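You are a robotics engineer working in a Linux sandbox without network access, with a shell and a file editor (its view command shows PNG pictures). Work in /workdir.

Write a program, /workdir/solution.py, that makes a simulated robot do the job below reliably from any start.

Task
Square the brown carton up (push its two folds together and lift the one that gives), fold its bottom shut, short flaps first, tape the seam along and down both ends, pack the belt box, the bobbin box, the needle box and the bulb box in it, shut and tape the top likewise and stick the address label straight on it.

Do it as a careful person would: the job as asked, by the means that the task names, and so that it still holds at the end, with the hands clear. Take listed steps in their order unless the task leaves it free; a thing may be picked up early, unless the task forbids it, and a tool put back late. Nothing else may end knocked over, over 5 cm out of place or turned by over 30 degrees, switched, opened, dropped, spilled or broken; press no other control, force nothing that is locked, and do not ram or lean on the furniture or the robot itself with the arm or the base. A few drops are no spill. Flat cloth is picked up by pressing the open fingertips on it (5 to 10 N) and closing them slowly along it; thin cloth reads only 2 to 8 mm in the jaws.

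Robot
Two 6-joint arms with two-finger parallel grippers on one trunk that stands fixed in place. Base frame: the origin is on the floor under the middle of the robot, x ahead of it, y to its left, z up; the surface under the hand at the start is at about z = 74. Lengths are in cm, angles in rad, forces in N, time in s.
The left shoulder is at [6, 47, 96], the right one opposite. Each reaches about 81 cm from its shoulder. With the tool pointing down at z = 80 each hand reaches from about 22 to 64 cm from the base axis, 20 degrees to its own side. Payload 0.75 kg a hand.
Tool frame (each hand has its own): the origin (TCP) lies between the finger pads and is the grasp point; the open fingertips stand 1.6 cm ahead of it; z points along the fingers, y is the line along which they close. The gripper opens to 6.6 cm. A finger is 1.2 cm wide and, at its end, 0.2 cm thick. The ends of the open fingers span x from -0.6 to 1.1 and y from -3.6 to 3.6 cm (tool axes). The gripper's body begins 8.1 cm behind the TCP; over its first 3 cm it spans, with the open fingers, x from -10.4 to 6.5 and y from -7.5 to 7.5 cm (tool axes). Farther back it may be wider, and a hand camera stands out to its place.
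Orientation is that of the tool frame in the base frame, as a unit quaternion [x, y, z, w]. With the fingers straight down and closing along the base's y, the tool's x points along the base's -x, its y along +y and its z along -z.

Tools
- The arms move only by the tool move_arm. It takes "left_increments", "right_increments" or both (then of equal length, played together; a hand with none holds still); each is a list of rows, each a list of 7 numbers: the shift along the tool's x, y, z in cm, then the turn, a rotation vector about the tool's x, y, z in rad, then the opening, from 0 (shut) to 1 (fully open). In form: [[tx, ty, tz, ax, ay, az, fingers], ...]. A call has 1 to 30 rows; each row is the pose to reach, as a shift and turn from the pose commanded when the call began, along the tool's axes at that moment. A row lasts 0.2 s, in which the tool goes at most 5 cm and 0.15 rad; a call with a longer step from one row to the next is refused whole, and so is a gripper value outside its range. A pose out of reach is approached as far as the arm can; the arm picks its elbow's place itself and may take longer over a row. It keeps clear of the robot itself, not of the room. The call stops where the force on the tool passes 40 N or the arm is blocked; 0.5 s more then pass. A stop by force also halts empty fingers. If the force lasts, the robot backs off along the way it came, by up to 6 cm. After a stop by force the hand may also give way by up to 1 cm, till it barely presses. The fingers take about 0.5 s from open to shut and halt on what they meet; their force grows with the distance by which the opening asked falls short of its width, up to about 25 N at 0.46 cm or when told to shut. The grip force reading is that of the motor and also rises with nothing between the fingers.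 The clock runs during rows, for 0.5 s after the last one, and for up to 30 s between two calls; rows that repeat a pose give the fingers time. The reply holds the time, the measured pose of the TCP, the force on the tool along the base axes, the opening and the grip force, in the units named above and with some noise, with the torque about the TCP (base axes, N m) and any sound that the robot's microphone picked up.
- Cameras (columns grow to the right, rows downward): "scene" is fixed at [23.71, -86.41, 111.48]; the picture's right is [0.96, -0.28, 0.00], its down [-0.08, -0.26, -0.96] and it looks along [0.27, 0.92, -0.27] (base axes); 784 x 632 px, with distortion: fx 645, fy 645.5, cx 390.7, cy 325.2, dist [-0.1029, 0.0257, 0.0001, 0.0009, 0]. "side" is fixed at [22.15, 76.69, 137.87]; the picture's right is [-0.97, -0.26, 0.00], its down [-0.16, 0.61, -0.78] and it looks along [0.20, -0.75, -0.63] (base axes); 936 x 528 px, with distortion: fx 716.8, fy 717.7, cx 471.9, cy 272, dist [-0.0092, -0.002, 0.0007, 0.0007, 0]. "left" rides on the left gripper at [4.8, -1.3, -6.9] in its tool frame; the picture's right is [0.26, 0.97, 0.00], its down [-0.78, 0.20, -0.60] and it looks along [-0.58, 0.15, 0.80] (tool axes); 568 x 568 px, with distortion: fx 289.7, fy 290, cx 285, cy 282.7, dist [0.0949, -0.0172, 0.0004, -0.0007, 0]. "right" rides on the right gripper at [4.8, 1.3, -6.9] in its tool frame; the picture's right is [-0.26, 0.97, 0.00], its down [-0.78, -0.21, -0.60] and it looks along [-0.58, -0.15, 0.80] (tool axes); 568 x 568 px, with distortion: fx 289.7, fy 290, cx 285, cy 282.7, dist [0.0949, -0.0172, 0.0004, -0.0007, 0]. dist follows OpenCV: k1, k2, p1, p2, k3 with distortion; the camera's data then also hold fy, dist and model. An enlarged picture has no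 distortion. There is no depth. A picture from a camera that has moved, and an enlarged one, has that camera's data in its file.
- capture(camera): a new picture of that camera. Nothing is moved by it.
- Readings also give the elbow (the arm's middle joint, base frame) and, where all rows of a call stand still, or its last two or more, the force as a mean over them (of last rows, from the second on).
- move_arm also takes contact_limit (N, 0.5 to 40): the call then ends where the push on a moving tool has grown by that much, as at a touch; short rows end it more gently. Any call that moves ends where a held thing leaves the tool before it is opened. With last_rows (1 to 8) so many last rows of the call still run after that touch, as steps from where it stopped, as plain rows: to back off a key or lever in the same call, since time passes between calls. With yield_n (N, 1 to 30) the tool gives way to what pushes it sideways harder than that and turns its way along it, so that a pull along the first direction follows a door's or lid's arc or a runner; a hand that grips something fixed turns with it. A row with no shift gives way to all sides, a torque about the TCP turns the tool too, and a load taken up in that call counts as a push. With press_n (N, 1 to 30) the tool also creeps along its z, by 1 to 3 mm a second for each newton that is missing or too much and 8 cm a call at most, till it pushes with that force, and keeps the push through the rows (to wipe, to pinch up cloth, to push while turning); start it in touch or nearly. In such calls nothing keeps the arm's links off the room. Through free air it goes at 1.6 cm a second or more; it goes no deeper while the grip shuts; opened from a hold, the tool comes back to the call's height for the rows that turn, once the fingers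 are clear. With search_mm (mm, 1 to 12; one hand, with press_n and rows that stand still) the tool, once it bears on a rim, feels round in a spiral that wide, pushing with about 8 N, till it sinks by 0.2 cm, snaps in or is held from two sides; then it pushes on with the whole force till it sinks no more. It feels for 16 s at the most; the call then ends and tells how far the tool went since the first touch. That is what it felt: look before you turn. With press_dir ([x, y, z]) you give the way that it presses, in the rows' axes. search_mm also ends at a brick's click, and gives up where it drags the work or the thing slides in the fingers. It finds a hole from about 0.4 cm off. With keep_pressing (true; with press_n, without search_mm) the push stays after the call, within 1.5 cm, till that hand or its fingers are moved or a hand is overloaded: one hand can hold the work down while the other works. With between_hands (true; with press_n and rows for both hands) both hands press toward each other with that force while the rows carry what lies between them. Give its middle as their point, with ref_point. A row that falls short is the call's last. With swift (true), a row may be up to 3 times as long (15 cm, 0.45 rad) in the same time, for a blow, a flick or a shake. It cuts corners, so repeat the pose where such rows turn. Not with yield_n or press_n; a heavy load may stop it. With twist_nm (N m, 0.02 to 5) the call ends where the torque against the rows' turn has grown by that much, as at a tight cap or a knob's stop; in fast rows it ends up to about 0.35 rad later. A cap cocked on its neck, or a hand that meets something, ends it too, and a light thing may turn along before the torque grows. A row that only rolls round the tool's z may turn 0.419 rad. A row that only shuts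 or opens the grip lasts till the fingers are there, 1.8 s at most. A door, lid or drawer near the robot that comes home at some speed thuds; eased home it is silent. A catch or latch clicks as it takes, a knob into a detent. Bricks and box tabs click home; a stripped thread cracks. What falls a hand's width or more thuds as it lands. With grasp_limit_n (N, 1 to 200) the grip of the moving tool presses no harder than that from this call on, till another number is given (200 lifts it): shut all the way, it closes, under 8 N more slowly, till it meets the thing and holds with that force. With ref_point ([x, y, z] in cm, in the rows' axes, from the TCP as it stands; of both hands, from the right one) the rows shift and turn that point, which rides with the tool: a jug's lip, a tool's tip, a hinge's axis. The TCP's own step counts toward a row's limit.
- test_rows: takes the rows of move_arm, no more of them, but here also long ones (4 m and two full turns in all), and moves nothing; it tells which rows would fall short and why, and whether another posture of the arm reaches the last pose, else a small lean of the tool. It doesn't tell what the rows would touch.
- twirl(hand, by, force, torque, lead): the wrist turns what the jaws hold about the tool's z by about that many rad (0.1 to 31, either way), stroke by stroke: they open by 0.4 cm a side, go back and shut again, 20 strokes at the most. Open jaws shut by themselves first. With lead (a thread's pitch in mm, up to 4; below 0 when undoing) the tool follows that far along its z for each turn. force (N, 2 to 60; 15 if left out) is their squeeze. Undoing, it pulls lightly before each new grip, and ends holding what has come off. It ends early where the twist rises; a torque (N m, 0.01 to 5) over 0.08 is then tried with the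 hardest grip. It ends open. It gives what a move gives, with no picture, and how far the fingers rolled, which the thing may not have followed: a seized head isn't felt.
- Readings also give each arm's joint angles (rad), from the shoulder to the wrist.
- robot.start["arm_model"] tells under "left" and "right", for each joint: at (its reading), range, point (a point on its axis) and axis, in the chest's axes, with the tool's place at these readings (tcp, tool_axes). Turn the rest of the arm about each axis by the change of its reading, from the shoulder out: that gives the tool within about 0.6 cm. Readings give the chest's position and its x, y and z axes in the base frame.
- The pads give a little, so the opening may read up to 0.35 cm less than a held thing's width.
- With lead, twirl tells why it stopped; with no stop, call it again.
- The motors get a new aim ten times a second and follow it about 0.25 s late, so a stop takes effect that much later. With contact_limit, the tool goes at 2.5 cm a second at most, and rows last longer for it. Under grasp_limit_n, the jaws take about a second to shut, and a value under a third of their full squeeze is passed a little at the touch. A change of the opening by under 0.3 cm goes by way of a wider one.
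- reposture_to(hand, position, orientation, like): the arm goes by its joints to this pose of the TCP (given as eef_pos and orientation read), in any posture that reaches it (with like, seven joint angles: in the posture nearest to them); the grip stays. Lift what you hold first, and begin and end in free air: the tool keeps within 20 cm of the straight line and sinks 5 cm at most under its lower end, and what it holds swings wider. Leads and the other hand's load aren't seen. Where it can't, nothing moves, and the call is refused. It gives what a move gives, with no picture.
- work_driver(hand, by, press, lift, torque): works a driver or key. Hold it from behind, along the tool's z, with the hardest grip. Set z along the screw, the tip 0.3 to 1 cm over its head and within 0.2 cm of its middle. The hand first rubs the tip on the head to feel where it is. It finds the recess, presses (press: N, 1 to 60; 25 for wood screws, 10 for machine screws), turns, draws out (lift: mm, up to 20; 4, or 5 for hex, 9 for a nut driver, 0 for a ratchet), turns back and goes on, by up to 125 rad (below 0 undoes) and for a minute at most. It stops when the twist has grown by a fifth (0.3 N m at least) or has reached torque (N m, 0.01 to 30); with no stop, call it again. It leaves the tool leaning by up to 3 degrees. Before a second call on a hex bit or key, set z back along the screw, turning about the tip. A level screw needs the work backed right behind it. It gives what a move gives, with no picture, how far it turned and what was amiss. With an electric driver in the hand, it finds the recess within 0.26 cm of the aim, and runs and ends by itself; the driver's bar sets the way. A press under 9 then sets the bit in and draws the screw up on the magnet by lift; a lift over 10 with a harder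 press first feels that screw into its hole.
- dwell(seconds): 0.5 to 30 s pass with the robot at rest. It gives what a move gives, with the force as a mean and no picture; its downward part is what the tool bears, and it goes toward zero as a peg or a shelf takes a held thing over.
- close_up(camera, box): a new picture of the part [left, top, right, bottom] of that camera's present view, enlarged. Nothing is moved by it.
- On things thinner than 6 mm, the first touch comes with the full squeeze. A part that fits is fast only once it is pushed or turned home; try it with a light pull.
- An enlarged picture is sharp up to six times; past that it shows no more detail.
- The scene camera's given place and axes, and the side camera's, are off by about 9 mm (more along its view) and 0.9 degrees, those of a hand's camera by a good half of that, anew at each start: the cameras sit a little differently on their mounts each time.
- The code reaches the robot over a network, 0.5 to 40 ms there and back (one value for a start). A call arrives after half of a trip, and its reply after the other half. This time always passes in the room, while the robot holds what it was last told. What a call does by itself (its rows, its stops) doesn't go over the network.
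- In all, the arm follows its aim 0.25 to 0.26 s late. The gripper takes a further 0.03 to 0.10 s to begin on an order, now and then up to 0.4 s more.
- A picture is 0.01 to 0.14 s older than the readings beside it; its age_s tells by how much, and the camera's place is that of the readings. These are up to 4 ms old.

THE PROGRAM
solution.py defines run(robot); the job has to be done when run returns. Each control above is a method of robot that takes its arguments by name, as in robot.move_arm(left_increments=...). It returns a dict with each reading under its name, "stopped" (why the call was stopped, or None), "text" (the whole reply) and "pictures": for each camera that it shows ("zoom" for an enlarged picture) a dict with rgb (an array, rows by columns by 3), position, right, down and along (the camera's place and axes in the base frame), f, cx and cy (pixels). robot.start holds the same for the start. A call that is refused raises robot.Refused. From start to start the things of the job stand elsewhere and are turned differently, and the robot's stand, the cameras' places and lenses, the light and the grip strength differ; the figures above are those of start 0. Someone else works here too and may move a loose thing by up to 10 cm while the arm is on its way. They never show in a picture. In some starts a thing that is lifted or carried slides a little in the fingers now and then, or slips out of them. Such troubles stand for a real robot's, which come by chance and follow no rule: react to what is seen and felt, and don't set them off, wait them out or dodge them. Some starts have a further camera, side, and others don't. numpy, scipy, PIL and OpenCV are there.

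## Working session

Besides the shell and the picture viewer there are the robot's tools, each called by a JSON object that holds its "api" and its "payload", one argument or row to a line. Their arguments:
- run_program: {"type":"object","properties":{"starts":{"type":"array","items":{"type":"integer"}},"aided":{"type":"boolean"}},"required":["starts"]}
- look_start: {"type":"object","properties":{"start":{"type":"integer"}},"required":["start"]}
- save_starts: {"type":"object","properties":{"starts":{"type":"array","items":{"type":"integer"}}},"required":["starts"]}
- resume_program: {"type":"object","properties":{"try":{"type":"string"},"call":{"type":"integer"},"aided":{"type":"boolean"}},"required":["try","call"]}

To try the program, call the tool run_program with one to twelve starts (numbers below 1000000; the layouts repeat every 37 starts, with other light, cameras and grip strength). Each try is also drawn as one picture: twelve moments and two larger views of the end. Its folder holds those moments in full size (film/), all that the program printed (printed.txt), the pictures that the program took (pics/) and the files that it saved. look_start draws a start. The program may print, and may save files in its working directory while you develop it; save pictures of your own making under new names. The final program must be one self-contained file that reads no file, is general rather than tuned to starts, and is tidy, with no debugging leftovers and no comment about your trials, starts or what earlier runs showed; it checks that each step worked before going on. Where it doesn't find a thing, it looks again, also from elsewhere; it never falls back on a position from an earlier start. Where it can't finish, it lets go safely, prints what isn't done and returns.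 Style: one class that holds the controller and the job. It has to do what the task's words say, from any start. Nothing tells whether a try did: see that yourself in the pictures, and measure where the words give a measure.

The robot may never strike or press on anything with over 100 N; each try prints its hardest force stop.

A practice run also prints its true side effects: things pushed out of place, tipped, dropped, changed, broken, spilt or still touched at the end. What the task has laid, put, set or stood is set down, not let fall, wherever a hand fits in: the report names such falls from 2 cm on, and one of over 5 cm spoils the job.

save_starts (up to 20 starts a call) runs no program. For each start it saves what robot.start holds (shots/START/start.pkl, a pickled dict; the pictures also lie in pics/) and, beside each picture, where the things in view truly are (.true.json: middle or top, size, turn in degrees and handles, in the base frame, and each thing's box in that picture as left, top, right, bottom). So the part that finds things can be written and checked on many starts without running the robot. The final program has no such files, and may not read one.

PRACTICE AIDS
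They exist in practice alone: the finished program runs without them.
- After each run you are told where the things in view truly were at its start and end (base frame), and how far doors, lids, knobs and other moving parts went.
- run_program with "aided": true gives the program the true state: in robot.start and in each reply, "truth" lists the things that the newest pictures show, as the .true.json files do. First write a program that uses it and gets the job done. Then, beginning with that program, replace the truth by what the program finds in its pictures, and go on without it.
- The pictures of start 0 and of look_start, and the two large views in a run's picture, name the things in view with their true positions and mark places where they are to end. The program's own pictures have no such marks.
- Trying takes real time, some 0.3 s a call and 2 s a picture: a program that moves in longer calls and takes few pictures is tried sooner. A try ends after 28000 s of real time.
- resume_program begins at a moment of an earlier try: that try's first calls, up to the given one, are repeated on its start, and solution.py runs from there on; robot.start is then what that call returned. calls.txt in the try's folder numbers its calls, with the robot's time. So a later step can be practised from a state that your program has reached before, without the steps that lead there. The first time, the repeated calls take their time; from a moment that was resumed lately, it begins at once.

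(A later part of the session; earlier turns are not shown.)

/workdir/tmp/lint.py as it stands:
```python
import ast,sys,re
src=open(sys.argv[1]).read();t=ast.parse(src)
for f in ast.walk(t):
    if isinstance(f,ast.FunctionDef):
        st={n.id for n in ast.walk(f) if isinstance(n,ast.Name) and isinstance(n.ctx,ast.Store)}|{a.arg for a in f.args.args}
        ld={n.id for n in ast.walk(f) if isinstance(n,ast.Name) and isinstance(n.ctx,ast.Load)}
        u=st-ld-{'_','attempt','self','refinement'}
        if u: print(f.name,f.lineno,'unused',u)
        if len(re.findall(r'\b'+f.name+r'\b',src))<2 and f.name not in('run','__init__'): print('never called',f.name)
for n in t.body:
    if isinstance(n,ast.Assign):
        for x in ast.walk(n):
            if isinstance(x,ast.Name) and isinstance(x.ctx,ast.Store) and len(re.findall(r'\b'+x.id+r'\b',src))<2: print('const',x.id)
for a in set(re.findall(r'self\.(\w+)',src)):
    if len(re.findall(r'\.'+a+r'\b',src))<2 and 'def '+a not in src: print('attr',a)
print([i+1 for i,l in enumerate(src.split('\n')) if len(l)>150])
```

View /workdir/tmp/m.png

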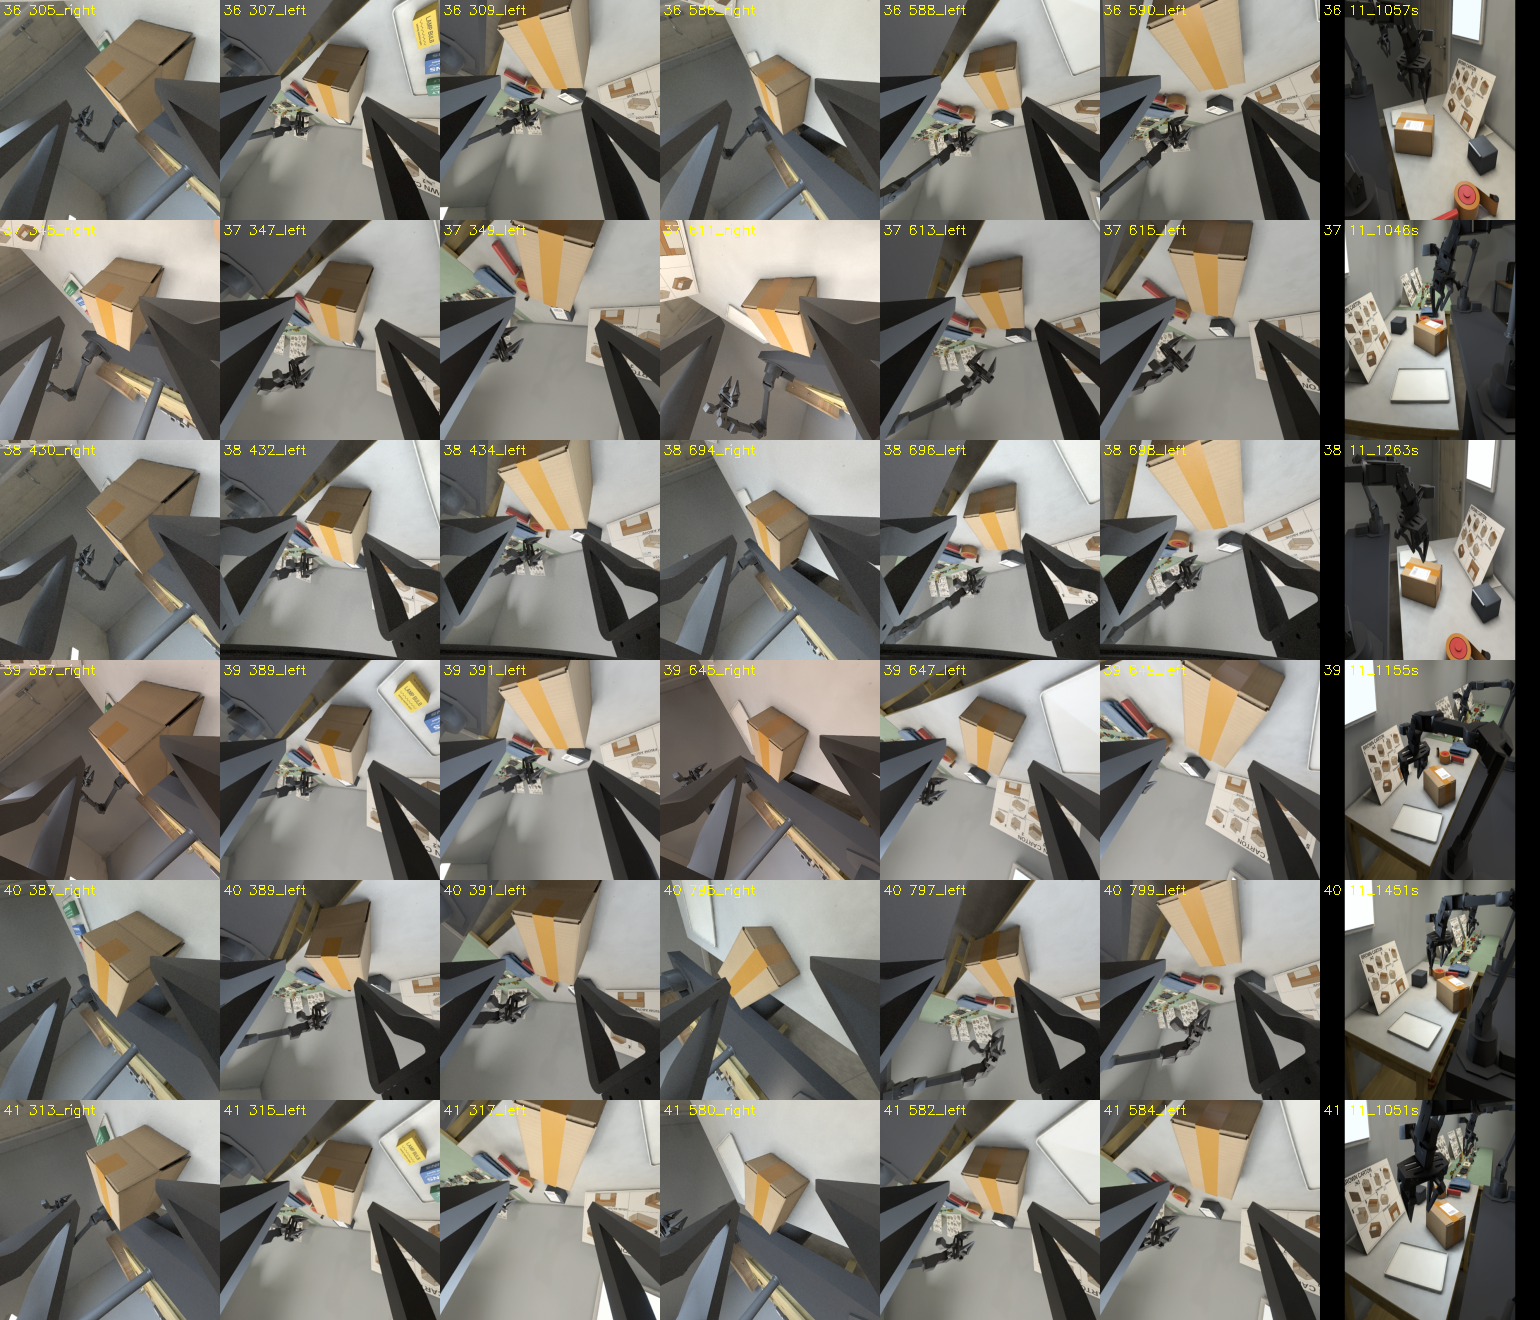

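{"api": "run_program", "payload": {
  "starts": [42,43,44,45,46,47]
}}

```text
start 42: the program ran to its end; ended at 1131 s after 647 calls; force stops 0; side effects: none; picture: runs/113_start42/film.png
truly, at the start (base frame, cm): brown carton middle [40.1, 0.1, 74.2], turned -79.0 degrees; belt box middle [49.3, 24.7, 75.9], turned -89.0 degrees; brown carton inside top [35.8, -0.8, 81.8], turned -79.0 degrees; bobbin box middle [40.8, 24.3, 75.8], turned -94.0 degrees; needle box middle [30.9, 29.1, 75.6], turned -3.0 degrees; bulb box middle [30.8, 20.6, 76.1], turned 2.0 degrees; address label middle [61.9, -27.4, 81.5], turned -90.0 degrees; brown carton front bottom flap middle [31.4, -1.7, 74.2], turned to 0.0 degrees (shut 90.0, open 0.0); brown carton left bottom flap middle [31.1, 1.9, 74.8], turned to 0.0 degrees (shut 90.0, open 0.0); order tray middle [39.3, 24.8, 74.6], turned -91.0 degrees; brown carton back bottom flap middle [34.4, -16.4, 75.1], turned to 0.0 degrees (shut 90.0, open 0.0); brown carton left wall middle [39.4, 3.5, 74.8], turned to 2.0 degrees (shut 90.0, open 0.0); brown carton back wall middle [43.1, -14.6, 75.1], turned to 178.0 degrees (shut 90.0, open 0.0); brown carton right bottom flap middle [35.5, -19.7, 74.4], turned to -0.0 degrees (shut 90.0, open 0.0); brown carton right wall middle [43.8, -18.1, 74.4], turned to 2.0 degrees (shut 90.0, open 0.0); brown carton left top flap middle [47.8, 5.2, 74.8], turned to 0.0 degrees (shut 90.0, open 0.0)
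truly, at the end (base frame, cm): brown carton middle [30.2, -18.3, 79.2], turned 132.0 degrees; belt box middle [37.5, -16.2, 76.2], turned -138.0 degrees; brown carton inside top [35.9, -13.2, 74.8], turned 132.0 degrees; bobbin box middle [33.3, -11.4, 76.0], turned 42.0 degrees; needle box middle [35.7, -13.0, 78.6], turned -138.0 degrees; bulb box middle [35.7, -13.2, 81.5], turned -137.0 degrees; address label middle [33.3, -15.1, 84.5], turned -139.0 degrees; brown carton left top flap middle [40.8, -18.7, 83.6], turned to 94.4 degrees (shut 90.0, open 0.0); brown carton front top flap middle [33.1, -15.8, 84.3], turned to 90.4 degrees (shut 90.0, open 0.0); red tape gun middle [39.1, -40.3, 76.9], turned -12.0 degrees; brown carton left wall middle [43.4, -21.6, 79.2], turned to 89.8 degrees (shut 90.0, open 0.0); order tray middle [39.3, 24.8, 74.6], turned -91.0 degrees; brown carton back top flap middle [38.8, -10.6, 84.3], turned to 90.3 degrees (shut 90.0, open 0.0); brown carton right top flap middle [31.0, -7.7, 83.8], turned to 91.8 degrees (shut 90.0, open 0.0); brown carton left bottom flap middle [40.8, -18.7, 74.5], turned to 89.7 degrees (shut 90.0, open 0.0); brown carton front bottom flap middle [33.1, -15.8, 74.2], turned to 90.0 degrees (shut 90.0, open 0.0)
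truly, parts that move: brown carton front bottom flap turns from 90 (shut) to 0 (open) degrees: 0 at the start, -1.5 to 90.7 on the way, 90 at the end; brown carton left bottom flap turns from 90 (shut) to 0 (open) degrees: 0 at the start, -1.6 to 155 on the way, 89.7 at the end; brown carton back bottom flap turns from 90 (shut) to 0 (open) degrees: 0 at the start, -1.4 to 90.7 on the way, 90 at the end; brown carton left wall turns from 90 (shut) to 0 (open) degrees: 2 at the start, 2 to 135 on the way, 89.8 at the end; brown carton back wall turns from 90 (shut) to 0 (open) degrees: 178 at the start, 45 to 178 on the way, 90.2 at the end; brown carton right bottom flap turns from 90 (shut) to 0 (open) degrees: -0 at the start, -1.5 to 150.2 on the way, 89.7 at the end; brown carton right wall turns from 90 (shut) to 0 (open) degrees: 2 at the start, 2 to 135 on the way, 89.8 at the end; brown carton left top flap turns from 90 (shut) to 0 (open) degrees: 0 at the start, -0.2 to 155.6 on the way, 94.4 at the end
Could not check the top's tape: a stretch of the seam is bare.
The carton is packed, taped and labelled.

start 43: the program ran to its end; ended at 979 s after 596 calls; force stops 0; side effects: none; picture: runs/113_start43/film.png
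truly, at the start (base frame, cm): brown carton middle [43.2, 4.3, 74.2], turned -81.0 degrees; belt box middle [52.8, 33.0, 75.9], turned -95.0 degrees; brown carton inside top [38.8, 3.6, 81.8], turned -81.0 degrees; bobbin box middle [44.3, 33.5, 75.8], turned -100.0 degrees; needle box middle [34.9, 39.4, 75.6], turned -9.0 degrees; bulb box middle [33.9, 30.9, 76.1], turned -4.0 degrees; address label middle [66.7, -21.8, 81.5], turned -110.0 degrees; brown carton front bottom flap middle [34.5, 2.9, 74.2], turned to 0.0 degrees (shut 90.0, open 0.0); brown carton left bottom flap middle [34.3, 6.4, 74.8], turned to 0.0 degrees (shut 90.0, open 0.0); brown carton back bottom flap middle [36.7, -11.9, 75.1], turned to 0.0 degrees (shut 90.0, open 0.0); brown carton left wall middle [42.7, 7.7, 74.8], turned to 2.0 degrees (shut 90.0, open 0.0); order tray middle [42.8, 34.2, 74.6], turned -97.0 degrees; brown carton right bottom flap middle [37.7, -15.3, 74.4], turned to -0.0 degrees (shut 90.0, open 0.0); brown carton back wall middle [45.5, -10.6, 75.1], turned to 178.0 degrees (shut 90.0, open 0.0); brown carton right wall middle [46.1, -14.0, 74.4], turned to 2.0 degrees (shut 90.0, open 0.0); brown carton left top flap middle [51.1, 9.0, 74.8], turned to 0.0 degrees (shut 90.0, open 0.0)
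truly, at the end (base frame, cm): brown carton middle [32.5, -14.1, 79.2], turned 141.0 degrees; belt box middle [39.8, -11.4, 76.3], turned -133.0 degrees; brown carton inside top [37.4, -8.2, 74.8], turned 141.0 degrees; bobbin box middle [34.3, -7.2, 76.0], turned 51.0 degrees; needle box middle [37.3, -8.2, 78.6], turned -129.0 degrees; bulb box middle [37.3, -8.1, 81.5], turned -130.0 degrees; address label middle [35.1, -10.4, 84.5], turned -129.0 degrees; red tape gun middle [42.0, -35.4, 76.9], turned 1.0 degrees; order tray middle [42.8, 34.2, 74.6], turned -97.0 degrees; brown carton front top flap middle [34.9, -11.2, 84.3], turned to 90.4 degrees (shut 90.0, open 0.0); brown carton left top flap middle [43.1, -12.9, 83.9], turned to 90.5 degrees (shut 90.0, open 0.0); brown carton left wall middle [46.0, -15.3, 79.2], turned to 90.1 degrees (shut 90.0, open 0.0); brown carton back top flap middle [39.9, -5.2, 84.3], turned to 90.2 degrees (shut 90.0, open 0.0); brown carton right top flap middle [31.7, -3.5, 83.7], turned to 93.8 degrees (shut 90.0, open 0.0); folded blue t-shirt middle [42.9, -61.5, 77.1], turned -89.0 degrees; brown carton front bottom flap middle [34.9, -11.2, 74.2], turned to 90.0 degrees (shut 90.0, open 0.0)
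truly, parts that move: brown carton front bottom flap turns from 90 (shut) to 0 (open) degrees: 0 at the start, -1.4 to 90.7 on the way, 90 at the end; brown carton left bottom flap turns from 90 (shut) to 0 (open) degrees: 0 at the start, -1.8 to 149.7 on the way, 89.7 at the end; brown carton back bottom flap turns from 90 (shut) to 0 (open) degrees: 0 at the start, -9.6 to 90.7 on the way, 90 at the end; brown carton left wall turns from 90 (shut) to 0 (open) degrees: 2 at the start, 2 to 135 on the way, 90.1 at the end; brown carton right bottom flap turns from 90 (shut) to 0 (open) degrees: -0 at the start, -1.8 to 156 on the way, 89.7 at the end; brown carton back wall turns from 90 (shut) to 0 (open) degrees: 178 at the start, 45 to 178 on the way, 89.9 at the end; brown carton right wall turns from 90 (shut) to 0 (open) degrees: 2 at the start, 2 to 135 on the way, 90.1 at the end; brown carton left top flap turns from 90 (shut) to 0 (open) degrees: 0 at the start, -1.3 to 143.7 on the way, 90.5 at the end
The carton is packed, taped and labelled.

start 44: the program ran to its end; ended at 1092 s after 645 calls; force stops 0; side effects: none; picture: runs/113_start44/film.png
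truly, at the start (base frame, cm): brown carton middle [43.9, -7.6, 74.2], turned -75.0 degrees; belt box middle [53.8, 17.5, 75.9], turned -87.0 degrees; brown carton inside top [39.6, -8.7, 81.8], turned -75.0 degrees; bobbin box middle [45.3, 16.8, 75.8], turned -92.0 degrees; needle box middle [35.2, 21.3, 75.6], turned -1.0 degrees; bulb box middle [35.4, 12.8, 76.1], turned 4.0 degrees; address label middle [67.2, -35.8, 81.5], turned -83.0 degrees; brown carton front bottom flap middle [35.3, -9.8, 74.2], turned to 0.0 degrees (shut 90.0, open 0.0); brown carton left bottom flap middle [34.8, -6.3, 74.8], turned to 0.0 degrees (shut 90.0, open 0.0); brown carton back bottom flap middle [39.1, -24.3, 75.1], turned to 0.0 degrees (shut 90.0, open 0.0); brown carton left wall middle [43.0, -4.2, 74.8], turned to 2.0 degrees (shut 90.0, open 0.0); brown carton right bottom flap middle [40.3, -27.6, 74.4], turned to -0.0 degrees (shut 90.0, open 0.0); brown carton back wall middle [47.7, -22.1, 75.1], turned to 178.0 degrees (shut 90.0, open 0.0); brown carton right wall middle [48.6, -25.5, 74.4], turned to 2.0 degrees (shut 90.0, open 0.0); order tray middle [43.8, 17.3, 74.6], turned -89.0 degrees; brown carton left top flap middle [51.3, -2.0, 74.8], turned to 0.0 degrees (shut 90.0, open 0.0)
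truly, at the end (base frame, cm): brown carton middle [35.0, -17.2, 79.2], turned 148.0 degrees; belt box middle [41.1, -13.2, 76.1], turned -121.0 degrees; brown carton inside top [39.1, -10.7, 74.8], turned 148.0 degrees; bobbin box middle [35.6, -10.0, 76.1], turned 59.0 degrees; needle box middle [38.9, -10.6, 78.6], turned -121.0 degrees; bulb box middle [38.3, -11.7, 81.5], turned 56.0 degrees; address label middle [37.1, -13.2, 84.5], turned -122.0 degrees; brown carton front top flap middle [37.1, -14.0, 84.3], turned to 90.5 degrees (shut 90.0, open 0.0); brown carton left top flap middle [45.3, -14.6, 83.6], turned to 95.2 degrees (shut 90.0, open 0.0); red tape gun middle [45.5, -51.5, 76.9], turned 1.0 degrees; brown carton left wall middle [48.6, -16.6, 79.2], turned to 89.5 degrees (shut 90.0, open 0.0); brown carton right top flap middle [32.8, -6.8, 83.8], turned to 92.1 degrees (shut 90.0, open 0.0); brown carton back top flap middle [41.1, -7.4, 84.3], turned to 90.4 degrees (shut 90.0, open 0.0); order tray middle [43.8, 17.4, 74.6], turned -88.0 degrees; brown carton front bottom flap middle [37.1, -14.0, 74.2], turned to 90.0 degrees (shut 90.0, open 0.0); brown carton left bottom flap middle [45.3, -14.6, 74.5], turned to 89.7 degrees (shut 90.0, open 0.0)
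truly, parts that move: brown carton front bottom flap turns from 90 (shut) to 0 (open) degrees: 0 at the start, -1.3 to 90.6 on the way, 90 at the end; brown carton left bottom flap turns from 90 (shut) to 0 (open) degrees: 0 at the start, -3.6 to 154.6 on the way, 89.7 at the end; brown carton back bottom flap turns from 90 (shut) to 0 (open) degrees: 0 at the start, -10.9 to 90.7 on the way, 90 at the end; brown carton left wall turns from 90 (shut) to 0 (open) degrees: 2 at the start, 2 to 135 on the way, 89.5 at the end; brown carton right bottom flap turns from 90 (shut) to 0 (open) degrees: -0 at the start, -3.9 to 155.4 on the way, 89.9 at the end; brown carton back wall turns from 90 (shut) to 0 (open) degrees: 178 at the start, 45 to 178 on the way, 90.5 at the end; brown carton right wall turns from 90 (shut) to 0 (open) degrees: 2 at the start, 2 to 135 on the way, 89.5 at the end; brown carton left top flap turns from 90 (shut) to 0 (open) degrees: 0 at the start, -1.4 to 156.7 on the way, 95.2 at the end
The carton is packed, taped and labelled.

start 45: the program ran to its end; ended at 965 s after 573 calls; force stops 0; side effects: none; picture: runs/113_start45/film.png
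truly, at the start (base frame, cm): brown carton middle [41.4, -3.0, 74.2], turned -90.0 degrees; belt box middle [51.8, 25.6, 75.9], turned -96.0 degrees; brown carton inside top [36.9, -3.0, 81.8], turned -90.0 degrees; bobbin box middle [43.3, 26.2, 75.8], turned -101.0 degrees; needle box middle [34.0, 32.2, 75.6], turned -10.0 degrees; bulb box middle [32.9, 23.8, 76.1], turned -5.0 degrees; address label middle [66.7, -27.9, 81.5], turned -87.0 degrees; brown carton back bottom flap middle [32.5, -18.0, 75.1], turned to 0.0 degrees (shut 90.0, open 0.0); brown carton back wall middle [41.4, -18.0, 75.1], turned to 178.0 degrees (shut 90.0, open 0.0); brown carton front bottom flap middle [32.5, -3.0, 74.2], turned to 0.0 degrees (shut 90.0, open 0.0); brown carton right bottom flap middle [32.9, -21.5, 74.4], turned to -0.0 degrees (shut 90.0, open 0.0); brown carton left bottom flap middle [32.9, 0.5, 74.8], turned to 0.0 degrees (shut 90.0, open 0.0); brown carton right wall middle [41.4, -21.5, 74.4], turned to 2.0 degrees (shut 90.0, open 0.0); brown carton left wall middle [41.4, 0.5, 74.8], turned to 2.0 degrees (shut 90.0, open 0.0); brown carton back top flap middle [50.3, -18.0, 75.1], turned to 0.0 degrees (shut 90.0, open 0.0); order tray middle [41.9, 26.9, 74.6], turned -98.0 degrees
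truly, at the end (base frame, cm): brown carton middle [32.3, -17.3, 79.2], turned 140.0 degrees; belt box middle [39.0, -14.8, 76.2], turned -130.0 degrees; brown carton inside top [37.2, -11.5, 74.8], turned 140.0 degrees; bobbin box middle [33.9, -10.8, 76.0], turned 51.0 degrees; needle box middle [36.8, -11.8, 78.6], turned -130.0 degrees; bulb box middle [37.1, -11.5, 81.5], turned -130.0 degrees; address label middle [34.7, -14.1, 84.5], turned -128.0 degrees; brown carton front top flap middle [34.7, -14.4, 84.3], turned to 90.6 degrees (shut 90.0, open 0.0); brown carton left top flap middle [42.9, -16.2, 83.6], turned to 95.5 degrees (shut 90.0, open 0.0); red tape gun middle [44.4, -36.4, 76.9], turned -1.0 degrees; order tray middle [41.9, 26.9, 74.6], turned -98.0 degrees; brown carton left wall middle [45.8, -18.6, 79.2], turned to 90.0 degrees (shut 90.0, open 0.0); brown carton back top flap middle [39.7, -8.5, 84.3], turned to 90.5 degrees (shut 90.0, open 0.0); brown carton right top flap middle [31.6, -6.7, 83.6], turned to 94.0 degrees (shut 90.0, open 0.0); brown carton front bottom flap middle [34.7, -14.4, 74.2], turned to 90.0 degrees (shut 90.0, open 0.0); brown carton left bottom flap middle [42.9, -16.2, 74.5], turned to 89.7 degrees (shut 90.0, open 0.0)
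truly, parts that move: brown carton back bottom flap turns from 90 (shut) to 0 (open) degrees: 0 at the start, -1.5 to 90.8 on the way, 90 at the end; brown carton back wall turns from 90 (shut) to 0 (open) degrees: 178 at the start, 45 to 178 on the way, 90 at the end; brown carton front bottom flap turns from 90 (shut) to 0 (open) degrees: 0 at the start, -1.5 to 90.8 on the way, 90 at the end; brown carton right bottom flap turns from 90 (shut) to 0 (open) degrees: -0 at the start, -2 to 152.4 on the way, 89.7 at the end; brown carton left bottom flap turns from 90 (shut) to 0 (open) degrees: 0 at the start, -1.4 to 155.3 on the way, 89.7 at the end; brown carton right wall turns from 90 (shut) to 0 (open) degrees: 2 at the start, 2 to 135 on the way, 90 at the end; brown carton left wall turns from 90 (shut) to 0 (open) degrees: 2 at the start, 2 to 135 on the way, 90 at the end; brown carton back top flap turns from 90 (shut) to 0 (open) degrees: 0 at the start, -69.7 to 90.7 on the way, 90.5 at the end
The carton is packed, taped and labelled.

start 46: the program ran to its end; ended at 1116 s after 637 calls; force stops 0; side effects: none; picture: runs/113_start46/film.png
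truly, at the start (base frame, cm): brown carton middle [44.4, -8.7, 74.2], turned -84.0 degrees; belt box middle [54.9, 14.5, 75.9], turned -88.0 degrees; brown carton inside top [39.9, -9.1, 81.8], turned -84.0 degrees; bobbin box middle [46.4, 14.0, 75.8], turned -93.0 degrees; needle box middle [36.4, 18.7, 75.6], turned -2.0 degrees; bulb box middle [36.4, 10.2, 76.1], turned 3.0 degrees; address label middle [65.0, -36.5, 81.5], turned -82.0 degrees; order tray middle [44.9, 14.5, 74.6], turned -90.0 degrees; brown carton back bottom flap middle [37.1, -24.5, 75.1], turned to 0.0 degrees (shut 90.0, open 0.0); brown carton right bottom flap middle [37.9, -28.0, 74.4], turned to -0.0 degrees (shut 90.0, open 0.0); brown carton back wall middle [45.9, -23.6, 75.1], turned to 178.0 degrees (shut 90.0, open 0.0); brown carton left bottom flap middle [35.5, -6.1, 74.8], turned to 0.0 degrees (shut 90.0, open 0.0); brown carton front bottom flap middle [35.5, -9.6, 74.2], turned to 0.0 degrees (shut 90.0, open 0.0); brown carton right wall middle [46.3, -27.1, 74.4], turned to 2.0 degrees (shut 90.0, open 0.0); brown carton left wall middle [44.0, -5.2, 74.8], turned to 2.0 degrees (shut 90.0, open 0.0); brown carton back top flap middle [54.8, -22.6, 75.1], turned to 0.0 degrees (shut 90.0, open 0.0)
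truly, at the end (base frame, cm): brown carton middle [34.7, -17.1, 79.2], turned 147.0 degrees; belt box middle [40.2, -13.6, 76.1], turned -123.0 degrees; brown carton inside top [38.9, -10.7, 74.8], turned 147.0 degrees; bobbin box middle [35.4, -9.8, 76.1], turned -124.0 degrees; needle box middle [38.6, -11.1, 78.6], turned -123.0 degrees; bulb box middle [38.7, -10.2, 81.5], turned 57.0 degrees; address label middle [37.0, -13.5, 84.5], turned -123.0 degrees; brown carton front top flap middle [36.8, -13.9, 84.3], turned to 90.6 degrees (shut 90.0, open 0.0); brown carton left top flap middle [45.0, -14.7, 83.6], turned to 95.4 degrees (shut 90.0, open 0.0); brown carton left wall middle [48.2, -16.8, 79.2], turned to 89.7 degrees (shut 90.0, open 0.0); red tape gun middle [43.2, -54.8, 76.9], turned 1.0 degrees; brown carton right top flap middle [32.7, -6.6, 83.7], turned to 93.8 degrees (shut 90.0, open 0.0); brown carton back top flap middle [40.9, -7.4, 84.3], turned to 90.5 degrees (shut 90.0, open 0.0); brown carton front bottom flap middle [36.8, -13.9, 74.2], turned to 90.0 degrees (shut 90.0, open 0.0); brown carton left bottom flap middle [45.0, -14.7, 74.5], turned to 89.7 degrees (shut 90.0, open 0.0); order tray middle [44.9, 14.5, 74.6], turned -90.0 degrees
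truly, parts that move: brown carton back bottom flap turns from 90 (shut) to 0 (open) degrees: 0 at the start, -8.4 to 90.8 on the way, 90 at the end; brown carton right bottom flap turns from 90 (shut) to 0 (open) degrees: -0 at the start, -2.7 to 155.6 on the way, 89.9 at the end; brown carton back wall turns from 90 (shut) to 0 (open) degrees: 178 at the start, 45 to 178 on the way, 90.3 at the end; brown carton left bottom flap turns from 90 (shut) to 0 (open) degrees: 0 at the start, -3.6 to 155.1 on the way, 89.7 at the end; brown carton front bottom flap turns from 90 (shut) to 0 (open) degrees: 0 at the start, -1.4 to 90.7 on the way, 90 at the end; brown carton right wall turns from 90 (shut) to 0 (open) degrees: 2 at the start, 2 to 135 on the way, 89.7 at the end; brown carton left wall turns from 90 (shut) to 0 (open) degrees: 2 at the start, 2 to 135 on the way, 89.7 at the end; brown carton back top flap turns from 90 (shut) to 0 (open) degrees: 0 at the start, -85 to 90.7 on the way, 90.5 at the end
Could not pack the bulb box: the carton has been moved.
The carton is packed, taped and labelled.

start 47: the program ran to its end; ended at 1083 s after 649 calls; force stops 0; side effects: none; picture: runs/113_start47/film.png
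truly, at the start (base frame, cm): brown carton middle [41.4, -8.0, 74.2], turned -90.0 degrees; belt box middle [53.2, 26.0, 75.9], turned -77.0 degrees; brown carton inside top [36.9, -8.0, 81.8], turned -90.0 degrees; bobbin box middle [44.9, 23.9, 75.8], turned -82.0 degrees; needle box middle [34.2, 26.7, 75.6], turned 9.0 degrees; bulb box middle [35.8, 18.3, 76.1], turned 14.0 degrees; address label middle [66.8, -30.6, 81.5], turned -87.0 degrees; brown carton back wall middle [41.4, -23.0, 75.1], turned to 178.0 degrees (shut 90.0, open 0.0); brown carton back bottom flap middle [32.5, -23.0, 75.1], turned to 0.0 degrees (shut 90.0, open 0.0); brown carton front bottom flap middle [32.5, -8.0, 74.2], turned to 0.0 degrees (shut 90.0, open 0.0); brown carton left wall middle [41.4, -4.5, 74.8], turned to 2.0 degrees (shut 90.0, open 0.0); brown carton right wall middle [41.4, -26.5, 74.4], turned to 2.0 degrees (shut 90.0, open 0.0); brown carton left bottom flap middle [32.9, -4.5, 74.8], turned to 0.0 degrees (shut 90.0, open 0.0); brown carton right bottom flap middle [32.9, -26.5, 74.4], turned to -0.0 degrees (shut 90.0, open 0.0); order tray middle [43.3, 24.1, 74.6], turned -79.0 degrees; brown carton back top flap middle [50.3, -23.0, 75.1], turned to 0.0 degrees (shut 90.0, open 0.0)
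truly, at the end (base frame, cm): brown carton middle [31.7, -17.2, 79.2], turned 142.0 degrees; belt box middle [39.2, -14.5, 76.3], turned -124.0 degrees; brown carton inside top [36.4, -11.2, 74.8], turned 142.0 degrees; bobbin box middle [33.4, -10.4, 76.0], turned -128.0 degrees; needle box middle [36.5, -11.2, 78.6], turned -128.0 degrees; bulb box middle [37.0, -10.6, 81.5], turned 52.0 degrees; address label middle [34.2, -13.7, 84.5], turned -128.0 degrees; brown carton front top flap middle [34.1, -14.2, 84.3], turned to 90.4 degrees (shut 90.0, open 0.0); brown carton left top flap middle [42.3, -15.7, 83.8], turned to 91.4 degrees (shut 90.0, open 0.0); red tape gun middle [44.9, -45.8, 76.9], turned -10.0 degrees; brown carton left wall middle [45.2, -18.1, 79.2], turned to 90.0 degrees (shut 90.0, open 0.0); order tray middle [43.3, 24.1, 74.6], turned -79.0 degrees; brown carton back top flap middle [38.9, -8.2, 84.3], turned to 90.3 degrees (shut 90.0, open 0.0); brown carton right top flap middle [30.7, -6.6, 83.6], turned to 94.3 degrees (shut 90.0, open 0.0); brown carton front bottom flap middle [34.1, -14.2, 74.2], turned to 90.0 degrees (shut 90.0, open 0.0); brown carton left bottom flap middle [42.2, -15.7, 74.5], turned to 89.7 degrees (shut 90.0, open 0.0)
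truly, parts that move: brown carton back wall turns from 90 (shut) to 0 (open) degrees: 178 at the start, 45 to 178 on the way, 90 at the end; brown carton back bottom flap turns from 90 (shut) to 0 (open) degrees: 0 at the start, -10.7 to 90.7 on the way, 90 at the end; brown carton front bottom flap turns from 90 (shut) to 0 (open) degrees: 0 at the start, -1.5 to 90.7 on the way, 90 at the end; brown carton left wall turns from 90 (shut) to 0 (open) degrees: 2 at the start, 2 to 135 on the way, 90 at the end; brown carton right wall turns from 90 (shut) to 0 (open) degrees: 2 at the start, 2 to 135 on the way, 90 at the end; brown carton left bottom flap turns from 90 (shut) to 0 (open) degrees: 0 at the start, -1.9 to 155.1 on the way, 89.7 at the end; brown carton right bottom flap turns from 90 (shut) to 0 (open) degrees: -0 at the start, -1.8 to 155.5 on the way, 89.7 at the end; brown carton back top flap turns from 90 (shut) to 0 (open) degrees: 0 at the start, -71.9 to 90.6 on the way, 90.3 at the end
Could not tape the bottom: the gun has shifted in the jaws.
The carton is packed, taped and labelled.
```

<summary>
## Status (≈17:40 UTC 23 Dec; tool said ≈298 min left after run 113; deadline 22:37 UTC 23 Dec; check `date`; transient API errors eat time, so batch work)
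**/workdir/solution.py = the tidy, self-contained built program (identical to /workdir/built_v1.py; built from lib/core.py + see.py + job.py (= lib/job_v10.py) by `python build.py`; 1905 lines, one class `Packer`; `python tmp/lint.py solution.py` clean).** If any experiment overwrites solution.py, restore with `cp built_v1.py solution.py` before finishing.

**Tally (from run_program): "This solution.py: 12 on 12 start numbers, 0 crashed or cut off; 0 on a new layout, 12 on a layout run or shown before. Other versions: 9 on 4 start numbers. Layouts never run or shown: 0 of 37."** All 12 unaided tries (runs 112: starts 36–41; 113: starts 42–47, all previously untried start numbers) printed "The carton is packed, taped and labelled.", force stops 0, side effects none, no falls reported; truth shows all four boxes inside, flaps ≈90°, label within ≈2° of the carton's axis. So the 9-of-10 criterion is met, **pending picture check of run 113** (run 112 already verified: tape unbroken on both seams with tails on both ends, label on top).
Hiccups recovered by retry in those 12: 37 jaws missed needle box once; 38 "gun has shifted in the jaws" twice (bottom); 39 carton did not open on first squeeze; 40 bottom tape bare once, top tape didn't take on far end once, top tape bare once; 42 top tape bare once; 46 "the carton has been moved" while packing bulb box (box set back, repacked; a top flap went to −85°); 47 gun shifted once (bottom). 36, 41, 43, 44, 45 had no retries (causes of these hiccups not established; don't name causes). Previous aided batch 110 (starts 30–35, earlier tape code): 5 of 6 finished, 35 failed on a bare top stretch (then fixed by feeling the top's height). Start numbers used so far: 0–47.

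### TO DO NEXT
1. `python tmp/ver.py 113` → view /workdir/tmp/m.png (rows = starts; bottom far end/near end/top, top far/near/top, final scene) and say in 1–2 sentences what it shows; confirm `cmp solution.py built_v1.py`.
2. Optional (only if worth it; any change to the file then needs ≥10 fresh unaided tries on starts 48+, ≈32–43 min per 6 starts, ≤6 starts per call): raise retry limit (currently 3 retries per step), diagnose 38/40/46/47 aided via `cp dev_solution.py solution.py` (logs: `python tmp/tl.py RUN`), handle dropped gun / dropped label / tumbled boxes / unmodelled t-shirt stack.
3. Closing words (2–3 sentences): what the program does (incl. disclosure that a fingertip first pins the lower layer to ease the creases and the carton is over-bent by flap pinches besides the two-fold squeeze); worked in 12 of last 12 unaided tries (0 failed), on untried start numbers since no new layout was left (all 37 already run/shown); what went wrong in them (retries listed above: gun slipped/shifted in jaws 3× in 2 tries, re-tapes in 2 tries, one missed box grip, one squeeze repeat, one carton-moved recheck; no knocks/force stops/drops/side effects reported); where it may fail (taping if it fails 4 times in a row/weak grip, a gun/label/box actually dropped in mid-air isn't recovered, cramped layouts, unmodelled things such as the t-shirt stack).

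```bash
cd /workdir && cmp solution.py built_v1.py && echo same && python tmp/ver.py 113 && python tmp/lint.py solution.py; wc -l solution.py
```

```text
same
_start42 [('299_', 1, 2), ('555_', 1, 3), ('625_', 1, 3)]
_start43 [('306_', 1, 2), ('575_', 1, 2)]
_start44 [('343_', 1, 2), ('625_', 1, 2)]
_start45 [('303_', 1, 2), ('552_', 1, 2)]
_start46 [('322_', 1, 2), ('615_', 1, 2)]
_start47 [('353_', 1, 2), ('626_', 1, 2)]
[]
1904 solution.py
```

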